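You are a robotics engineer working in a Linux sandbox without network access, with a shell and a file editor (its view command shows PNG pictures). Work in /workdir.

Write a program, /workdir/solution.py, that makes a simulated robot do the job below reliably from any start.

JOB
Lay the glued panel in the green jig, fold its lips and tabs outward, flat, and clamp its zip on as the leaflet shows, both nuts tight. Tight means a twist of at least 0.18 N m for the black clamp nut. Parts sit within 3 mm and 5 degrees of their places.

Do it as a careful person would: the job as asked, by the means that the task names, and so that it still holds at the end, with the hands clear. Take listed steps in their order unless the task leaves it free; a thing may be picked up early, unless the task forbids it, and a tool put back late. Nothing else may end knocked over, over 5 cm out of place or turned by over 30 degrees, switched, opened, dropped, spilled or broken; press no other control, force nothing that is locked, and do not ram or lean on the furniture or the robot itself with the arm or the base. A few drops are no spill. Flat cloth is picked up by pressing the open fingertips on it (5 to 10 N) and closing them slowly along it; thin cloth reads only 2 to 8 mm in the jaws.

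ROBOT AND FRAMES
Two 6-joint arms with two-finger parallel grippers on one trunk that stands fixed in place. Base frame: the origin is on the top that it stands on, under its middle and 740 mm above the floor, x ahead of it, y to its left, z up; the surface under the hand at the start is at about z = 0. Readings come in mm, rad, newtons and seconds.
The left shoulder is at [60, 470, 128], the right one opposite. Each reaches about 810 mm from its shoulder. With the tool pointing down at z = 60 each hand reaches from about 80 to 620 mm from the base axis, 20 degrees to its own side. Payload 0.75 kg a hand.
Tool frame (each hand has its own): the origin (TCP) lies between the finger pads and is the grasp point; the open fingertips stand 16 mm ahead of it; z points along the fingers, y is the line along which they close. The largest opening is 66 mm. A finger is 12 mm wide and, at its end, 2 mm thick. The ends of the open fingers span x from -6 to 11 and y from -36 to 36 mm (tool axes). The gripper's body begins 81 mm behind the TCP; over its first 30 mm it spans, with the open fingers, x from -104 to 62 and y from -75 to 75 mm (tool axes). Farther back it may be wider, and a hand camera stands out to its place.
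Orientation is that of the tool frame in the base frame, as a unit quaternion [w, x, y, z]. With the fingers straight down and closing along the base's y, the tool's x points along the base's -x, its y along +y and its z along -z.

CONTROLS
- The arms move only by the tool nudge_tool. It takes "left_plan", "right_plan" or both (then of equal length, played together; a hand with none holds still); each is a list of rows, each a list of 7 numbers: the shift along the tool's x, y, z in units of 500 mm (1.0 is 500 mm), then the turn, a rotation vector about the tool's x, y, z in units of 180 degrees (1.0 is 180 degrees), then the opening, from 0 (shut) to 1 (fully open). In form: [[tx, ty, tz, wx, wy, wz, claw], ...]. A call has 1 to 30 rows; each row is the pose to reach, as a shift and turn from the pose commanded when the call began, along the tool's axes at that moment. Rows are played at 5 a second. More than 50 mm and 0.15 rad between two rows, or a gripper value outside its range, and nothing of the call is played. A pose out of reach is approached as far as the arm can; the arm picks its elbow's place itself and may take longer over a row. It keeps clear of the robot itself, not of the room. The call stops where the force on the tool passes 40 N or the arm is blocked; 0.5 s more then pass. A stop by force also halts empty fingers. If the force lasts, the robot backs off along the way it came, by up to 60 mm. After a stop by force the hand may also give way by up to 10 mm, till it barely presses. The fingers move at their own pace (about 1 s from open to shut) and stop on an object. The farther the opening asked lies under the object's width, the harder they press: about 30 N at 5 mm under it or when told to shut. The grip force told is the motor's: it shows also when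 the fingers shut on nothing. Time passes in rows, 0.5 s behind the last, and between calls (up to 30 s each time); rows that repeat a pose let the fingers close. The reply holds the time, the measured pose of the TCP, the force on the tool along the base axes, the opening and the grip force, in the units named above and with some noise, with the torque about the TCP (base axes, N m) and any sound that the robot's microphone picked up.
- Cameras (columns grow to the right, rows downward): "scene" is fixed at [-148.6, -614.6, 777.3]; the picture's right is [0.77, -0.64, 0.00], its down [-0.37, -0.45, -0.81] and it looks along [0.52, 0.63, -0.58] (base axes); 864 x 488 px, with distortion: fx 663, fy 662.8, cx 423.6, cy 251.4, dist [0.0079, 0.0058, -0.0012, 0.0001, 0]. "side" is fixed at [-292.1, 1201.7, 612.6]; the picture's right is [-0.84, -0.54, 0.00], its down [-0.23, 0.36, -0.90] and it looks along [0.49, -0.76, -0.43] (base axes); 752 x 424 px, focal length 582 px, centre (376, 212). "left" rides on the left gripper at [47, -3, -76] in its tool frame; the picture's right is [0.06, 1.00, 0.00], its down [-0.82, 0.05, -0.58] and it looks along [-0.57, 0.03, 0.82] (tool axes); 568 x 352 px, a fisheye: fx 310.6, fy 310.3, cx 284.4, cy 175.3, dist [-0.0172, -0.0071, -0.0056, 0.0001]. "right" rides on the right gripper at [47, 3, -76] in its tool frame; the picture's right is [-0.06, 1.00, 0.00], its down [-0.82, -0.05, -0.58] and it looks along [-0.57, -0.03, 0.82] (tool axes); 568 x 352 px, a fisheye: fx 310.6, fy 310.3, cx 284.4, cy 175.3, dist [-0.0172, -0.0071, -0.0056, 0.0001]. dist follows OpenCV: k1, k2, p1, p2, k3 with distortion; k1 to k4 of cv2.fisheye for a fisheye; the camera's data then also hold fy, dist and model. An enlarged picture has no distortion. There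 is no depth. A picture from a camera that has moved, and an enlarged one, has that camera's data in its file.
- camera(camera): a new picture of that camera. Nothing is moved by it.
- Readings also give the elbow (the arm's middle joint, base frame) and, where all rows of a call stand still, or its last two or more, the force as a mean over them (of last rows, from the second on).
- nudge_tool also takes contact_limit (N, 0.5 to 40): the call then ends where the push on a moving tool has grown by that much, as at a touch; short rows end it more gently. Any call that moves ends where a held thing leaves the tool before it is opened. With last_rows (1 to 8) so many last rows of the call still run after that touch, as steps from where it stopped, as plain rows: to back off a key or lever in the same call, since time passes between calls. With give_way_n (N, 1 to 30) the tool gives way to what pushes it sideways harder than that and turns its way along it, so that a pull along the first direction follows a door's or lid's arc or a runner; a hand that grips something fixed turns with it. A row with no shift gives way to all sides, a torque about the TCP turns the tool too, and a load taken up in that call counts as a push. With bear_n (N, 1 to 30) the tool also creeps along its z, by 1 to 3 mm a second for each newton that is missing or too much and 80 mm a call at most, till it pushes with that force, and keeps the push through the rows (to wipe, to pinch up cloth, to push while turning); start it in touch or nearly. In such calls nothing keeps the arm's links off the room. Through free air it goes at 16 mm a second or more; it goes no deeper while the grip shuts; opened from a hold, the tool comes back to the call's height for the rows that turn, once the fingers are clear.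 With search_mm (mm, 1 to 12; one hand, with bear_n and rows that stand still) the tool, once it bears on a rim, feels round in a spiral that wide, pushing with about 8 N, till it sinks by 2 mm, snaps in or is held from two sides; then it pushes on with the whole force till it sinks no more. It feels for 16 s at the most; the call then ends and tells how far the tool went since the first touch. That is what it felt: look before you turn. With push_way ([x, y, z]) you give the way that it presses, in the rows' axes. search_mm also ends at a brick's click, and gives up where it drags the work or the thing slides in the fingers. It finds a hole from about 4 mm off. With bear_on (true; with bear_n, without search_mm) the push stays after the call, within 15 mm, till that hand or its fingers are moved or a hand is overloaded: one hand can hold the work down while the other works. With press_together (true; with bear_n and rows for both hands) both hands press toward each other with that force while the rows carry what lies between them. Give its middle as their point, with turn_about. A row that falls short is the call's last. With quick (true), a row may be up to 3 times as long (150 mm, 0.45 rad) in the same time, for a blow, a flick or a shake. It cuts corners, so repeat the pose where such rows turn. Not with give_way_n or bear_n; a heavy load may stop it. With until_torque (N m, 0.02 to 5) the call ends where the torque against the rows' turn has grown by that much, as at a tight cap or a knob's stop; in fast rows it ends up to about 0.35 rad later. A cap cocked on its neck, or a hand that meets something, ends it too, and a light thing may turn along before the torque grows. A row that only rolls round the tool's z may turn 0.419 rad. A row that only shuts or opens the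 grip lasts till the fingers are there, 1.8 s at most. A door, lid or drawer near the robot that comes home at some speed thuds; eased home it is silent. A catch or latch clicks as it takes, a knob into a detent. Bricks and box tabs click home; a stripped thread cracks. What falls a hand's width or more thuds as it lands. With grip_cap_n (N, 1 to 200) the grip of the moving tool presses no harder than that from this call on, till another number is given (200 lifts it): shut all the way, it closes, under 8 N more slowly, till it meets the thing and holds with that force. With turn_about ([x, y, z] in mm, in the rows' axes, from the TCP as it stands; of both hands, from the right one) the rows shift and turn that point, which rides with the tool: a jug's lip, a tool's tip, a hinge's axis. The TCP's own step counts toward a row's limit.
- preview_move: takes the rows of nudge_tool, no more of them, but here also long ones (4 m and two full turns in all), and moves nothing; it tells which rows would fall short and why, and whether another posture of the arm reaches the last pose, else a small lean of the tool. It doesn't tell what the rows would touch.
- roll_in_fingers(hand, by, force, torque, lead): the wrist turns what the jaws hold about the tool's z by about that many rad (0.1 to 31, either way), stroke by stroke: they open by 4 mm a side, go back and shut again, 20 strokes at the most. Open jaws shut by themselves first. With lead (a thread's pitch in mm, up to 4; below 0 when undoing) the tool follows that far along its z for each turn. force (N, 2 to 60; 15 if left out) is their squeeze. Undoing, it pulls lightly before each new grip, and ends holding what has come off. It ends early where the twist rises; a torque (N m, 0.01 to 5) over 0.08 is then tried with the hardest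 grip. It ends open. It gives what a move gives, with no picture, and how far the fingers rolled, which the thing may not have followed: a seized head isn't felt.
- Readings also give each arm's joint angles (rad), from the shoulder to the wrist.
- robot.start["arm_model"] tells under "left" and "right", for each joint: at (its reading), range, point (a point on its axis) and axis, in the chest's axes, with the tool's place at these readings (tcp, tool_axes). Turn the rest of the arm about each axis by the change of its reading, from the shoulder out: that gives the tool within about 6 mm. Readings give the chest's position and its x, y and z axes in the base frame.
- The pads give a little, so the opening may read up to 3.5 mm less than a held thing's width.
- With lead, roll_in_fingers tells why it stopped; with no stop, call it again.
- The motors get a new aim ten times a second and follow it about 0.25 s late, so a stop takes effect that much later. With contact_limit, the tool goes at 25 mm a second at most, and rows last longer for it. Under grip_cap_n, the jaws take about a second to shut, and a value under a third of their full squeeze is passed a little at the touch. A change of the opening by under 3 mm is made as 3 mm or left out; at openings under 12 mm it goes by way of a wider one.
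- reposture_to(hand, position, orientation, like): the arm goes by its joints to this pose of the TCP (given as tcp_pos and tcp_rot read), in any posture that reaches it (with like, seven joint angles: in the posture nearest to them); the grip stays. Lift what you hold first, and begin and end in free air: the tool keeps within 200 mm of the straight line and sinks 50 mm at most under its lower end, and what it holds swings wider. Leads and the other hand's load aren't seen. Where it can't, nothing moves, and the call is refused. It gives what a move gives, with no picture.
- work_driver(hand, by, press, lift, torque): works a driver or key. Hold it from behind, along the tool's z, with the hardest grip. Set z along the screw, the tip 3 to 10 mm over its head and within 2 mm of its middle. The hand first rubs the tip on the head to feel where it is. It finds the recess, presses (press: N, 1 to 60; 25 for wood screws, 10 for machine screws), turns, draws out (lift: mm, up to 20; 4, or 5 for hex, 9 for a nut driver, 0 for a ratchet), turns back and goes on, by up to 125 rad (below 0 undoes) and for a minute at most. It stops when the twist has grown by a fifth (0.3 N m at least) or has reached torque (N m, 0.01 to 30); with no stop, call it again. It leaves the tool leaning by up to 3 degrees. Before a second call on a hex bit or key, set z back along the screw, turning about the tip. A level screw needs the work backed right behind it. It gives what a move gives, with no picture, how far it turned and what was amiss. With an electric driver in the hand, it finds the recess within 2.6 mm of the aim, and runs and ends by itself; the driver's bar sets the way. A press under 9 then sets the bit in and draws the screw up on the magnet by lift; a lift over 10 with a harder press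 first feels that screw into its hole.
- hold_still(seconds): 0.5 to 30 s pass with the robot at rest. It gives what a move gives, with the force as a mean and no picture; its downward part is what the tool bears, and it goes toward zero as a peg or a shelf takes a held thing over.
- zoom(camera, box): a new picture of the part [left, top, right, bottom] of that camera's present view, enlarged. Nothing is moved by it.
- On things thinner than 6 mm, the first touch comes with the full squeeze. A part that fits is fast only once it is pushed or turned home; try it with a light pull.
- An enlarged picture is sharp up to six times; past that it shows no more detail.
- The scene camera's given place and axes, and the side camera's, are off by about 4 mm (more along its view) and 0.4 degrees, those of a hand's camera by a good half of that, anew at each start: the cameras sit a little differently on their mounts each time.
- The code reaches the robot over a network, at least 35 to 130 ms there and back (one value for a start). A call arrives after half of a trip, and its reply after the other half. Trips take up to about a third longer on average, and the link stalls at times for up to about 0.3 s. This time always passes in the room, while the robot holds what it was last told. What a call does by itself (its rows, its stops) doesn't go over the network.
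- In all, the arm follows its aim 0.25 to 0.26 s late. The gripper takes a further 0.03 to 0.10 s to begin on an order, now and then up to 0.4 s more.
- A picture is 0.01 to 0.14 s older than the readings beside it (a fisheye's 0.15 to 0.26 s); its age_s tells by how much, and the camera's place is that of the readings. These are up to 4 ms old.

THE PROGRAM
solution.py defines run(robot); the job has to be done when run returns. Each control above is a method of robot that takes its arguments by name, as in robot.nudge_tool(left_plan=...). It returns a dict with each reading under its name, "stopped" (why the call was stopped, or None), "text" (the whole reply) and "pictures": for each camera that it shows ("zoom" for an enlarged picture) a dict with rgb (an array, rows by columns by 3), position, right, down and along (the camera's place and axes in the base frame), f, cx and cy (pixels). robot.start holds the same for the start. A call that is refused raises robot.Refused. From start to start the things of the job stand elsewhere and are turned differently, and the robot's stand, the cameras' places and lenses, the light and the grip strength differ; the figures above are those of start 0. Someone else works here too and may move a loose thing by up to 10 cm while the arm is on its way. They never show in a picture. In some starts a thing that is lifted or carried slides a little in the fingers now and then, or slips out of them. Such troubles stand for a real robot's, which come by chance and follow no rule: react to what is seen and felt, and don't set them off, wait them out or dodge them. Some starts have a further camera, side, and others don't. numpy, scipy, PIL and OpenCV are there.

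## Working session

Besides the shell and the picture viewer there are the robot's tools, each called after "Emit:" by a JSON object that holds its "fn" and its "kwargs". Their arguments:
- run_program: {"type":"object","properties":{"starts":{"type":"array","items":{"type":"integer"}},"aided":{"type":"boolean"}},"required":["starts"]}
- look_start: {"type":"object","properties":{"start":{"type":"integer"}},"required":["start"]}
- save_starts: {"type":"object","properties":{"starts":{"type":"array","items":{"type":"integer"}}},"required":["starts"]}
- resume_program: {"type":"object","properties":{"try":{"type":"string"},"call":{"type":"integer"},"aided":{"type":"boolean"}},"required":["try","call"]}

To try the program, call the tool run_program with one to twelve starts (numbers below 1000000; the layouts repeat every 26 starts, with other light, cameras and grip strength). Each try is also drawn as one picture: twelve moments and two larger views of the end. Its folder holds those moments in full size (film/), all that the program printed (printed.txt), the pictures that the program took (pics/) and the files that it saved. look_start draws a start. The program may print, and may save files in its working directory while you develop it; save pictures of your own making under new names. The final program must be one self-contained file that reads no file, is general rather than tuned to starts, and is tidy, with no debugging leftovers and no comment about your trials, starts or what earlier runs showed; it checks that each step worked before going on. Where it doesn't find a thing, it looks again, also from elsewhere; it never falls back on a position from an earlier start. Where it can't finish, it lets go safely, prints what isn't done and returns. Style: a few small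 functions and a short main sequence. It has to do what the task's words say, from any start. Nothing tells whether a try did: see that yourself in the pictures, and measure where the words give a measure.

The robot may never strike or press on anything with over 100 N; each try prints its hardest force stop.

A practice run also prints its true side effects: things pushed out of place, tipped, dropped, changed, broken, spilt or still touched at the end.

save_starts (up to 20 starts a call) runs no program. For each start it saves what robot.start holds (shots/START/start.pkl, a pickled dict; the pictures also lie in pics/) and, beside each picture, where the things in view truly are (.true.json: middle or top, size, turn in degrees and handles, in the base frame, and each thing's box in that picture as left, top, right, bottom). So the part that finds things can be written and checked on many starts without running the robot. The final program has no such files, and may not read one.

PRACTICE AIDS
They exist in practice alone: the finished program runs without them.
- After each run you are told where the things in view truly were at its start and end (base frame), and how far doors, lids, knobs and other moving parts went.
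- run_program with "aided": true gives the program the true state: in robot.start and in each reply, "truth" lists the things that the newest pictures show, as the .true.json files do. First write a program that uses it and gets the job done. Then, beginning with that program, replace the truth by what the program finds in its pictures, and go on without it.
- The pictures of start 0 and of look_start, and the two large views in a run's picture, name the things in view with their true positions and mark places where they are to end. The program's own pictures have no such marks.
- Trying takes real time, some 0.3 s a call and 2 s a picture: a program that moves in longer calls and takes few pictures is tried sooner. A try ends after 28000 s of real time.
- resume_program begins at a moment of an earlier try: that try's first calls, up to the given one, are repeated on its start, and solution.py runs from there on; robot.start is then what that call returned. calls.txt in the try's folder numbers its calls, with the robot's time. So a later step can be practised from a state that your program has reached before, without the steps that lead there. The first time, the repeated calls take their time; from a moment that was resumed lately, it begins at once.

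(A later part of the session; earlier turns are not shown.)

```bash
cd /workdir && cat src/a_base.py src/b_models.py src/c_vision.py
```

```text
"""Zip window job: lay the panel in the jig, fold its flaps, stack zip, frame, pad and bar, tighten the nuts.

Lengths are mm, poses are 4x4 matrices.  Every thing has its own frame: z up from its underside, y along its length.
Models of the things are fitted to the edges in the pictures.  One Kalman filter holds their poses together with the
arms' joint offsets and the cameras' mounting errors, so each picture also calibrates the arm that took it.
"""
from contextlib import suppress

import cv2
import numpy as np
from scipy.spatial import ConvexHull
from scipy.spatial.transform import Rotation

inv = np.linalg.inv
norm = np.linalg.norm
rad = np.radians


class Failed(Exception):
    """A step can't be finished."""


class OutOfReach(Failed):
    """An arm can't get to a pose."""


# ---------------------------------------------------------------- geometry

def pose(rotation=None, position=(0, 0, 0)):
    T = np.eye(4)
    T[:3, 3] = position
    if rotation is not None:
        u, _, vt = np.linalg.svd(rotation)
        T[:3, :3] = u @ vt
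    return T


def shift(x=0.0, y=0.0, z=0.0):
    return pose(None, (x, y, z))


def turn(axis, degrees):
    return pose(Rotation.from_euler(axis, degrees, degrees=True).as_matrix())


def from_step(step):
    """Pose from a shift and a rotation vector."""
    T = shift(*step[:3])
    T[:3, :3] = cv2.Rodrigues(np.array(step[3:], float))[0]
    return T


def to_step(T):
    return np.r_[T[:3, 3], Rotation.from_matrix(T[:3, :3]).as_rotvec()]


def apply(T, points):
    return np.asarray(points, float) @ T[:3, :3].T + T[:3, 3]


def adjoint(T):
    R = T[:3, :3]
    return np.block([[R, np.cross(T[:3, 3], R.T).T], [np.zeros((3, 3)), R]])


def yaw_of(T):
    return np.degrees(np.arctan2(T[1, 0], T[0, 0]))


def wrap(degrees, period=360):
    return (degrees + period / 2) % period - period / 2


def level(T, z):
    """The pose laid flat at height z."""
    return shift(T[0, 3], T[1, 3], z) @ turn('z', yaw_of(T))


def between(A, B, part):
    return A @ from_step(part * to_step(inv(A) @ B))


def rectangle(half_x, half_y, x=0.0, y=0.0, radius=0.0):
    """Counter-clockwise outline, with rounded corners if a radius is given."""
    outline = []
    for k, (sx, sy) in enumerate([(1, 1), (-1, 1), (-1, -1), (1, -1)]):
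        for a in rad(90 * k + np.linspace(0, 90, 7 if radius else 1)):
            outline.append((x + sx * (half_x - radius) + radius * np.cos(a),
                            y + sy * (half_y - radius) + radius * np.sin(a)))
    return np.array(outline)


def circle(radius, x=0.0, y=0.0, corners=12):
    a = np.arange(corners) * 2 * np.pi / corners
    return np.c_[x + radius * np.cos(a), y + radius * np.sin(a)]


def lifted(outline, z):
    return np.c_[outline, np.full(len(outline), float(z))]


# ---------------------------------------------------------------- what the things look like

def ramp(value, low, high):
    return np.clip((value - low) / (high - low), 0, 1)


# How well a pixel fits a colour.  The arguments are logarithms relative to the table's colour:
# brightness, red over green, blue over green.
COLOURS = {
    'green': lambda l, r, b: ramp(-r, .10, .22) * ramp(-r - b, .08, .22) * ramp(-l, .05, .25),
    'red': lambda l, r, b: ramp(r, .38, .55) * ramp(r + b, .2, .4),
    'black': lambda l, r, b: ramp(-l, .65, .95) * (1 - ramp(abs(r), .14, .26)),
    'grey': lambda l, r, b: ramp(-l, .4, .6) * (1 - ramp(abs(r), .12, .22)),
    'charcoal': lambda l, r, b: COLOURS['grey'](l, r, b) * ramp(np.maximum(b, -.2 * l - .15), .03, .08),
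    'pale': lambda l, r, b: ramp(b - r, .03, .09) * ramp(l, -.6, -.4) * ramp(b, -.02, .03),
    'white': lambda l, r, b: ramp(l + 1.5 * b, .08, .22) * ramp(l, -.15, 0),
    'metal': lambda l, r, b: ramp(b - r, .01, .06) * ramp(l, -.85, -.6) * ramp(r, -.2, -.12),
    'dark': lambda l, r, b: ramp(-l, .5, .8),
    'bright': lambda l, r, b: ramp(l, -1.0, -.7),
}
SHADES = {'black': -1, 'grey': -1, 'metal': 1}        # darker than their own shadows; lighter than the grey panel


class Outline:
    """Edges of an upright prism, with a colour on their left.  Seen sides of a solid one count as that colour."""

    def __init__(self, corners, top, colour, bottom=None, closed=True, beyond=None, spacing=4.0):
        corners = np.array([(*corner, top)[:3] for corner in corners], float)
        self.bottom, self.colour, self.beyond = bottom, colour, beyond
        points, ways = [], []
        for a, b in list(zip(corners, np.roll(corners, -1, 0)))[:None if closed else -1]:
            count = max(1, int(norm(b - a) / spacing), min(12, int(norm(b - a) / 2.5)))
            points += [a + (b - a) * (k + .5) / count for k in range(count)]
            ways += [(b - a) / norm(b - a)] * count
        self.points, self.ways = np.array(points), np.array(ways)
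        self.ends = abs(self.ways[:, 0]) > .7

    def seen_from(self, eye):
        points = self.points.copy()
        if self.bottom is not None:
            points[np.cross(eye - points, self.ways)[:, 2] > 0, 2] = self.bottom
        return points


class Model:
    def __init__(self, name, colour, corners, height, outlines, hole=None):
        self.name, self.colour, self.corners, self.height = name, colour, np.array(corners), height
        self.outlines, self.hole = outlines, hole
        self.hull = ConvexHull(np.r_[lifted(corners, 0), lifted(corners, height)]).equations


JIG_TOP, REST_TOP, STUD_Y, STUD_TOP, BLOCK_TOP = 20.0, 14.0, 135.0, 53.4, 31.3
WINDOW_X = 30.5                                       # from the middle of the panel to that of its window


def jig_model():
    corners = [(53.3, -155.5), (53.3, 155.5), (-114.3, 155.5), (-114.3, 40.5), (-70.3, 40.5), (-70.3, -40.5),
               (-114.3, -40.5), (-114.3, -155.5)]
    outlines = [Outline(corners, JIG_TOP - .5, 'green', 0, beyond='bright')]
    for s in (1, -1):
        block = s * np.array([(-22, 107), (-22, 149), (22, 149), (22, 107)])
        outlines.append(Outline(block, BLOCK_TOP, 'green', closed=False, beyond='bright'))
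        outlines += [Outline(circle(4.85, x, s * 142)[::-1], JIG_TOP + .5, 'green', beyond='bright')
                     for x in (-100.5, 39.5)]
    return Model('jig', 'green', corners, JIG_TOP, outlines)


def strip_model(name, colour, half_x, half_y, height, solid, slot=None, holes=()):
    corners = rectangle(half_x, half_y)
    outlines = [Outline(corners, height, colour, 0 if solid else None)]
    outlines += [Outline(hole[::-1], height, colour) for hole in holes]
    return Model(name, colour.split()[0], corners, height, outlines, slot)


def panel_model():
    corners = rectangle(69.5, 105, radius=22)
    return Model('panel', 'pale', corners, 1.2, [Outline(corners, 1.2, 'pale')], rectangle(6.5, 86, WINDOW_X))


def nut_model():
    return Model('nut', 'charcoal', circle(14), 15, [Outline(circle(13.72, corners=24), 14.3, 'grey', .7)])


def fingertips_model():
    """The inner edges of the fully open fingers, in the tool's frame."""
    edge = np.array([(7.6, 33.1, 16), (-1.6, 33.1, 16), (-8.4, 34.9, -4)])
    outlines = [Outline(corners, 0, 'dark', closed=False, spacing=9) for corners in (edge, edge[::-1] * (1, -1, 1))]
    return Model('fingertips', 'dark', rectangle(5, 33), 16, outlines)


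JIG, PANEL, NUT, FINGERTIPS = jig_model(), panel_model(), nut_model(), fingertips_model()
POCKET = Model('pocket', None, rectangle(18, 8, 0, 119), BLOCK_TOP, [])
SLOT = rectangle(5.8, 85)
ZIP = strip_model('zip', 'black', 15, 116, 1, True)
FRAME = strip_model('frame', 'white pale', 17, 98, 2, True, SLOT, [SLOT])
PAD = strip_model('pad', 'red', 14.7, 116, 6, True, SLOT)
BAR = strip_model('bar', 'metal', 16, 149, 8, False, holes=[circle(3.5, 0, y) for y in (STUD_Y, -STUD_Y)])

# The finger on the tool's +y side, measured from the inner edge of its tip.
TIP_X, TIP_Z = 3.0, 16.0
FINGER = ConvexHull([(TIP_X + s * x, y, z) for s in (1, -1) for x, y, z in
                     [(5.2, 0, TIP_Z), (5.2, 1.5, TIP_Z), (29, 4, -46), (29, 22, -46), (32, 4, -54), (32, 23, -54),
                      (22, 5, -81), (22, 23, -81)]]).equations


# ---------------------------------------------------------------- pictures

class Picture:
    """One picture with its lens.  Camera axes: x right, y down, z along the view."""

    def __init__(self, data):
        self.lens = {k: v for k, v in data.items() if k != 'rgb'}
        self.told = pose(np.c_[data['right'], data['down'], data['along']], data['position'])
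        self.rgb = cv2.GaussianBlur(np.asarray(data['rgb'], np.float32), (0, 0), .6)
        self.size = np.array(self.rgb.shape[1::-1])
        self.tones, self.maps = None, {}

    def project(self, points):
        lens, (x, y, z) = self.lens, np.moveaxis(points, -1, 0)
        k, r = lens.get('dist', np.zeros(5)), np.maximum(np.hypot(x, y), 1e-9)
        if lens.get('model') == 'fisheye':
            t = np.minimum(np.arctan2(r, z), 1.4)
            s = t * (1 + k[0] * t ** 2 + k[1] * t ** 4 + k[2] * t ** 6 + k[3] * t ** 8) / r
            a, b = x * s, y * s
        else:
            a, b = x / np.maximum(z, .2 * r), y / np.maximum(z, .2 * r)
            r2 = np.minimum(a * a + b * b, 1)
            s = 1 + k[0] * r2 + k[1] * r2 ** 2 + k[4] * r2 ** 3
            a, b = (a * s + 2 * k[2] * a * b + k[3] * (r2 + 2 * a * a),
                    b * s + 2 * k[3] * a * b + k[2] * (r2 + 2 * b * b))
        return np.stack([lens['cx'] + lens['f'] * a, lens['cy'] + lens.get('fy', lens['f']) * b], -1)

    def rays(self, pixels):
        """Approximate directions of view."""
        a, b = np.moveaxis((pixels - (self.lens['cx'], self.lens['cy'])) / self.lens['f'], -1, 0)
        if self.lens.get('model') != 'fisheye':
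            return np.stack([a, b, np.ones_like(a)], -1)
        r, k = np.maximum(np.hypot(a, b), 1e-9), self.lens['dist']
        t = r / (1 + k[0] * r ** 2 + k[1] * r ** 4 + k[2] * r ** 6)
        return np.stack([a * np.sin(t) / r, b * np.sin(t) / r, np.cos(t)], -1)

    @staticmethod
    def sample(image, pixels):
        pixels = pixels.astype(np.float32)
        return cv2.remap(image, pixels[..., 0], pixels[..., 1], cv2.INTER_LINEAR)

    def table_colour(self):
        """The commonest bright colour on the table's plane."""
        grid = np.mgrid[100:560:8, -350:520:8, 0:1].reshape(3, -1).T
        pixels = self.project(apply(inv(self.told), grid))
        colours = self.sample(self.rgb, pixels[None, ((pixels > 1) & (pixels < self.size - 2)).all(1)])[0] + 1
        colours = colours[colours.mean(1) > .7 * np.percentile(colours.mean(1), 85)]
        hues = np.log(colours[:, [0, 2]] / colours[:, [1]])
        near = norm(hues[:, None] - hues[None, ::3], axis=2) < .03
        return np.median(colours[::3][near[near.sum(1).argmax()]], 0)

    def balance(self, table):
        scaled = (self.rgb + 6) / (table + 6).astype(np.float32)
        red, green, blue = np.moveaxis(np.log(scaled), -1, 0)
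        self.tones = (np.log(scaled.mean(2)), red - green, blue - green)

    def colour(self, name):
        if name not in self.maps:
            self.maps[name] = COLOURS[name](*self.tones).astype(np.float32)
        return self.maps[name]

    def clear_of(self, solids, margin=1.5):
        """1 where none of the solids (pose in camera axes, hull planes) is in view."""
        grid = np.stack(np.meshgrid(np.arange(1.5, self.size[0], 4), np.arange(1.5, self.size[1], 4)), -1)
        rays, clear = self.rays(grid), np.ones(grid.shape[:2], np.float32)
        for T, planes in solids:
            rate = rays @ (T[:3, :3] @ planes[:, :3].T)
            reach = -(planes[:, :3] @ inv(T)[:3, 3] + planes[:, 3] - margin) / np.where(rate == 0, 1e-9, rate)
            clear[np.where(rate < 0, reach, 0).max(-1) < np.where(rate >= 0, reach, np.inf).min(-1)] = 0
        return cv2.resize(cv2.erode(clear, None), tuple(self.size), interpolation=cv2.INTER_NEAREST)

    def find_edges(self, outline, pixels, normals, reach, clear):
        """Along each normal, the strongest edge with the outline's colour on its inner side only."""
        steps = np.arange(-np.ceil(reach.max()) - 3, np.ceil(reach.max()) + 3.1, .5)
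        lines = pixels[:, None] + steps[:, None] * normals[:, None]
        along = (normals[:, ::-1] * (1, -1))[:, None]

        def profile(image):
            return sum(self.sample(image, lines + k * along) for k in (-1, 0, 1)) / 3

        rgb, free = profile(self.rgb), profile(clear) > .99
        colours = np.array([profile(self.colour(name)) for name in outline.colour.split()])
        slope = norm(rgb[:, 7:-5] - rgb[:, 5:-7], axis=2)
        contrast = (colours[..., 1:-11] - colours[..., 11:-1]).max(0)
        if outline.colour in SHADES:
            light = profile(self.tones[0]) * SHADES[outline.colour]
            contrast = np.maximum(contrast, colours[0, :, 1:-11] * ramp(light[:, 3:-9] - light[:, 9:-3], .08, .22))
        score = slope * np.clip(contrast - .3, 0, .5) * 2 * free[:, :-12] * free[:, 12:]
        if outline.beyond:
            score *= profile(self.colour(outline.beyond))[:, 11:-1]
        steps = steps[6:-6]
        score *= (slope >= np.roll(slope, 1, 1)) & (slope >= np.roll(slope, -1, 1)) & (abs(steps) <= reach[:, None])
        score *= np.exp(-.5 * (steps / reach[:, None]) ** 2)
        i, j = np.arange(len(score)), score[:, 1:-1].argmax(1) + 1
        before, peak, after = slope[i, j - 1], slope[i, j], slope[i, j + 1]
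        offsets = steps[j] + np.clip(.25 * (before - after) / (before - 2 * peak + after - 1e-6), -.25, .25)
        middle = len(steps) // 2
        return offsets, score[i, j] > 2.5, free[:, middle] & free[:, middle + 12]


# ---------------------------------------------------------------- what the robot believes

class Belief:
    """Joint covariance of the small errors of everything that is estimated; each part owns a block of it.

    The first entry is the swell: by how many pixels blur moves a thing's edges outward in the picture at hand."""

    def __init__(self):
        self.parts, self.cov = [], np.zeros((1, 1))

    def add(self, part, spread):
        start = len(self.cov)
        self.cov = np.pad(self.cov, (0, len(spread)))
        part.block = np.arange(start, len(self.cov))
        self.parts.append(part)
        self.loosen(part.block, spread)

    def loosen(self, block, spread, keep=0.0):
        """Keep only a share of what is known about a block."""
        self.cov[block, :] *= keep
        self.cov[:, block] *= keep
        self.cov[block, block] += (1 - keep ** 2) * np.square(spread)

    def correct(self, step):
        for part in self.parts:
            part.correct(step[part.block])

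    def gain(self, rates, noise):
        return self.cov @ rates.T @ inv(rates @ self.cov @ rates.T + np.diag(np.square(noise)))

    def observe(self, indices, values, noise):
        """Learn that some of the errors have these values, unless that is most unlikely."""
        if values @ np.linalg.solve(self.cov[np.ix_(indices, indices)] + np.diag(np.square(noise)), values) > 20:
            return False
        gain = self.gain(np.eye(len(self.cov))[indices], noise)
        self.cov = self.cov - gain @ self.cov[indices]
        self.correct(gain @ values)
        return True


class Thing:
    """A thing's pose: in the base frame, or in the tool frame of the hand that holds it."""

    def __init__(self, belief, model):
        self.belief, self.model, self.name = belief, model, model.name
        self.local, self.holder, self.known = np.eye(4), None, False
        belief.add(self, np.zeros(6))

    @property
    def pose(self):
        return self.holder.tool() @ self.local if self.holder else self.local

    @property
    def solid(self):
        return self.pose, self.model.hull

    def put(self, local, spread, holder=None):
        """Spread: mm along its x, y, z, then degrees about them."""
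        self.local, self.holder, self.known = local, holder, True
        self.belief.loosen(self.block, np.r_[spread[:3], rad(spread[3:])])

    def correct(self, step):
        self.local = self.local @ from_step(step)

    def reverse(self):
        """It lies the other way round."""
        self.local, signs = self.local @ turn('z', 180), np.ones(len(self.belief.cov))
        signs[self.block] = (-1, -1, 1, -1, -1, 1)
        self.belief.cov = self.belief.cov * np.outer(signs, signs)

    def doubt(self, spread):
        """It may have moved by about so much."""
        self.belief.cov[self.block, self.block] += np.square(np.r_[spread[:3], rad(spread[3:])])

    def rests_at(self, z):
        """Whether it seems to lie flat at this height; if so, take it that it does."""
        step = to_step(inv(self.local) @ level(self.local, z))[2:5]
        return self.belief.observe(self.block[2:5], step, [.2, rad(.1), rad(.2)])


class Camera:
    """A fixed camera; its mounting error is estimated."""

    def __init__(self, robot, belief, name):
        self.robot, self.belief, self.name = robot, belief, name
        self.mount, self.table = np.eye(4), Picture(robot.start['pictures'][name]).table_colour()
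        belief.add(self, self.first_spread())

    def first_spread(self):
        return np.r_[4, 4, 7, rad([.4, .4, .4])]

    def correct(self, step):
        self.mount = self.mount @ from_step(step)

    def take(self):
        picture = Picture(self.robot.camera(camera=self.name)['pictures'][self.name])
        picture.balance(self.table)
        return picture

    def eye(self, picture):
        return picture.told @ self.mount

    def blockers(self):
        return []

    def sensitivity(self, picture, thing):
        """How the errors move a thing in the camera's axes."""
        rates = np.zeros((6, len(self.belief.cov)))
        rates[:, self.block[:6]] = -np.eye(6)
        rates[:, thing.block] = adjoint(inv(self.eye(picture)) @ thing.pose)
        return rates


def clear_view(camera, picture, solids):
    eye = inv(camera.eye(picture))
    return picture.clear_of([(eye @ T, planes) for T, planes in solids])


def match_edges(camera, picture, thing, clear, cov, widest):
    """For the thing's edge points: rates, offsets from the model (px), and whether found, in view, on an end."""
    T, rates = inv(camera.eye(picture)) @ thing.pose, camera.sensitivity(picture, thing)
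    matches = []
    for outline in thing.model.outlines:
        points = apply(T, outline.seen_from(inv(T)[:3, 3]))
        pixels = picture.project(points)
        slopes = np.stack([picture.project(points + .1 * e) - pixels for e in np.eye(3)], -1) / .1
        ways = np.einsum('nij,nj->ni', slopes, outline.ways @ T[:3, :3].T)
        normals = ways[:, ::-1] * (-1, 1) / (norm(ways, axis=1, keepdims=True) + 1e-9)
        inside = ((pixels > -widest) & (pixels < picture.size + widest)).all(1) & (points[:, 2] > 10)
        if inside.any():
            pull = np.einsum('ni,nij->nj', normals, slopes)[inside]
            rows = np.c_[pull, np.cross(points[inside], pull)] @ rates
            rows[:, 0] = 1
            reach = np.clip(3 * np.sqrt(abs(((rows @ cov) * rows).sum(1))) + .4 * widest, 2.5, widest)
            edges = picture.find_edges(outline, pixels[inside], normals[inside], reach, clear)
            matches.append((rows, *edges, outline.ends[inside]))
    if not matches:
        return np.zeros((0, len(cov))), np.zeros(0), *np.zeros((3, 0), bool)
    return [np.concatenate(column) for column in zip(*matches)]


def fit(camera, picture, thing, covers=(), first_step=None, least=.45, widest=30):
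    """Update the belief so that the thing's model lies on the picture's edges, which fingers and covers may hide.

    Returns the share of its edges that were found; if it doesn't fit, that is 0 and the belief stays."""
    belief = camera.belief
    belief.loosen([0], [.3])
    total = np.zeros(len(belief.cov)) if first_step is None else first_step.copy()
    belief.correct(total)
    clear = clear_view(camera, picture, list(covers) + camera.blockers() * (thing.model is not FINGERTIPS))
    for reach in [r for r in (30, 22, 16, 11, 8, 6, 4, 3, 2.5, 2.5) if r <= widest]:
        rows, offsets, found, shown, ends = match_edges(camera, picture, thing, clear, belief.cov, reach)
        offsets, step = offsets - total[0], np.zeros(len(total))
        for scale in (reach / 2, reach / 4, reach / 5):
            weights = found / (1 + ((offsets - rows @ step) / scale) ** 2) / max(reach / 3, 1) ** 2
            system = np.eye(len(total)) + belief.cov @ (rows.T * weights) @ rows
            step = np.linalg.solve(system, belief.cov @ (rows.T * weights) @ (offsets + rows @ total)) - total
        belief.correct(step)
        total += step
    surprise = total @ np.linalg.solve(belief.cov + 1e-10 * np.eye(len(total)), total)
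    hits = found & (abs(offsets - rows @ step) < 1)
    camera.report = f'{surprise:.1f} {hits.sum()}/{shown.sum()} e{hits[ends].sum()}/{shown[ends].sum()} s{total[0]:.2f}'  #DEV
    shares = [hits[group].sum() / shown[group].sum() for group in (ends, ~ends) if shown[group].sum() > 3]
    too_few = hits.sum() < 8 or hits[ends].sum() < .3 * shown[ends].sum() - 1.5
    if surprise > 60 or too_few or sum(shares) <= least * len(shares):
        belief.correct(-total)
        return 0.0
    cov = np.linalg.solve(system, belief.cov)
    belief.cov = (cov + cov.T) / 2
    return sum(shares) / len(shares)


def candidates(camera, picture, model, z, centre, radius, yaws, count):
    """Poses at height z, within a radius of a centre, at which the picture shows the model's colour and outline."""
    cell = 1.0 if model is NUT else 2.5
    half = int((abs(model.corners).max() * 1.3 + 14) / cell)
    span = np.arange(-int(radius / cell) - half, int(radius / cell) + half + 1) * cell
    xs, ys = np.meshgrid(centre[0] + span, centre[1] + span)
    eye = inv(camera.eye(picture))
    pixels = picture.project(apply(eye, np.stack([xs, ys, np.full_like(xs, z + model.height * .6)], -1)))
    clear = picture.sample(clear_view(camera, picture, camera.blockers()), pixels)
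    votes = (2 * picture.sample(picture.colour(model.colour), pixels) - 1) * clear
    best, best_yaw = np.full(xs.shape, -9.0), np.zeros(xs.shape)
    for yaw in yaws:
        body = np.zeros((2 * half + 1,) * 2, np.uint8)
        for outline, value in ((model.corners, 1), (model.hole, 0)):
            if outline is not None:
                corners = (apply(turn('z', yaw), lifted(outline, 0))[:, :2] / cell + half) * 16
                cv2.fillPoly(body, [corners.astype(np.int32)], value, shift=4)
        grown = cv2.dilate(body, cv2.getStructuringElement(cv2.MORPH_ELLIPSE, (2 * int(12 / cell) + 1,) * 2)) - body
        score = cv2.filter2D(votes, -1, body / body.sum() - grown / grown.sum(), borderType=cv2.BORDER_CONSTANT) / 2
        best_yaw[score > best] = yaw
        best = np.maximum(best, score)
    best[np.hypot(xs - centre[0], ys - centre[1]) > radius] = -9
    poses = []
    while len(poses) < count and best.max() > .25:
        k = np.unravel_index(best.argmax(), best.shape)
        poses.append(shift(xs[k], ys[k], z) @ turn('z', best_yaw[k]))
        camera.scores = ([] if len(poses) == 1 else camera.scores) + [round(float(best[k]), 2)]  #DEV
        best[np.hypot(xs - xs[k], ys - ys[k]) < 26] = -9
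    return poses


def step_to_see(camera, picture, thing, seen):
    """The likeliest correction of the belief that makes the thing appear at the pose where it is seen."""
    rates = (adjoint(inv(thing.pose) @ camera.eye(picture)) @ camera.sensitivity(picture, thing))[[0, 1, 5]]
    return camera.belief.gain(rates, [1, 1, rad(1)]) @ to_step(inv(thing.pose) @ seen)[[0, 1, 5]]


def look_up(camera, picture, image, points):
    """The image's values at a grid of points (base frame); not a number where they are hidden."""
    pixels = picture.project(apply(inv(camera.eye(picture)), points))
    values = picture.sample(image, pixels)
    values[picture.sample(clear_view(camera, picture, camera.blockers()), pixels) < .99] = np.nan
    return values
```

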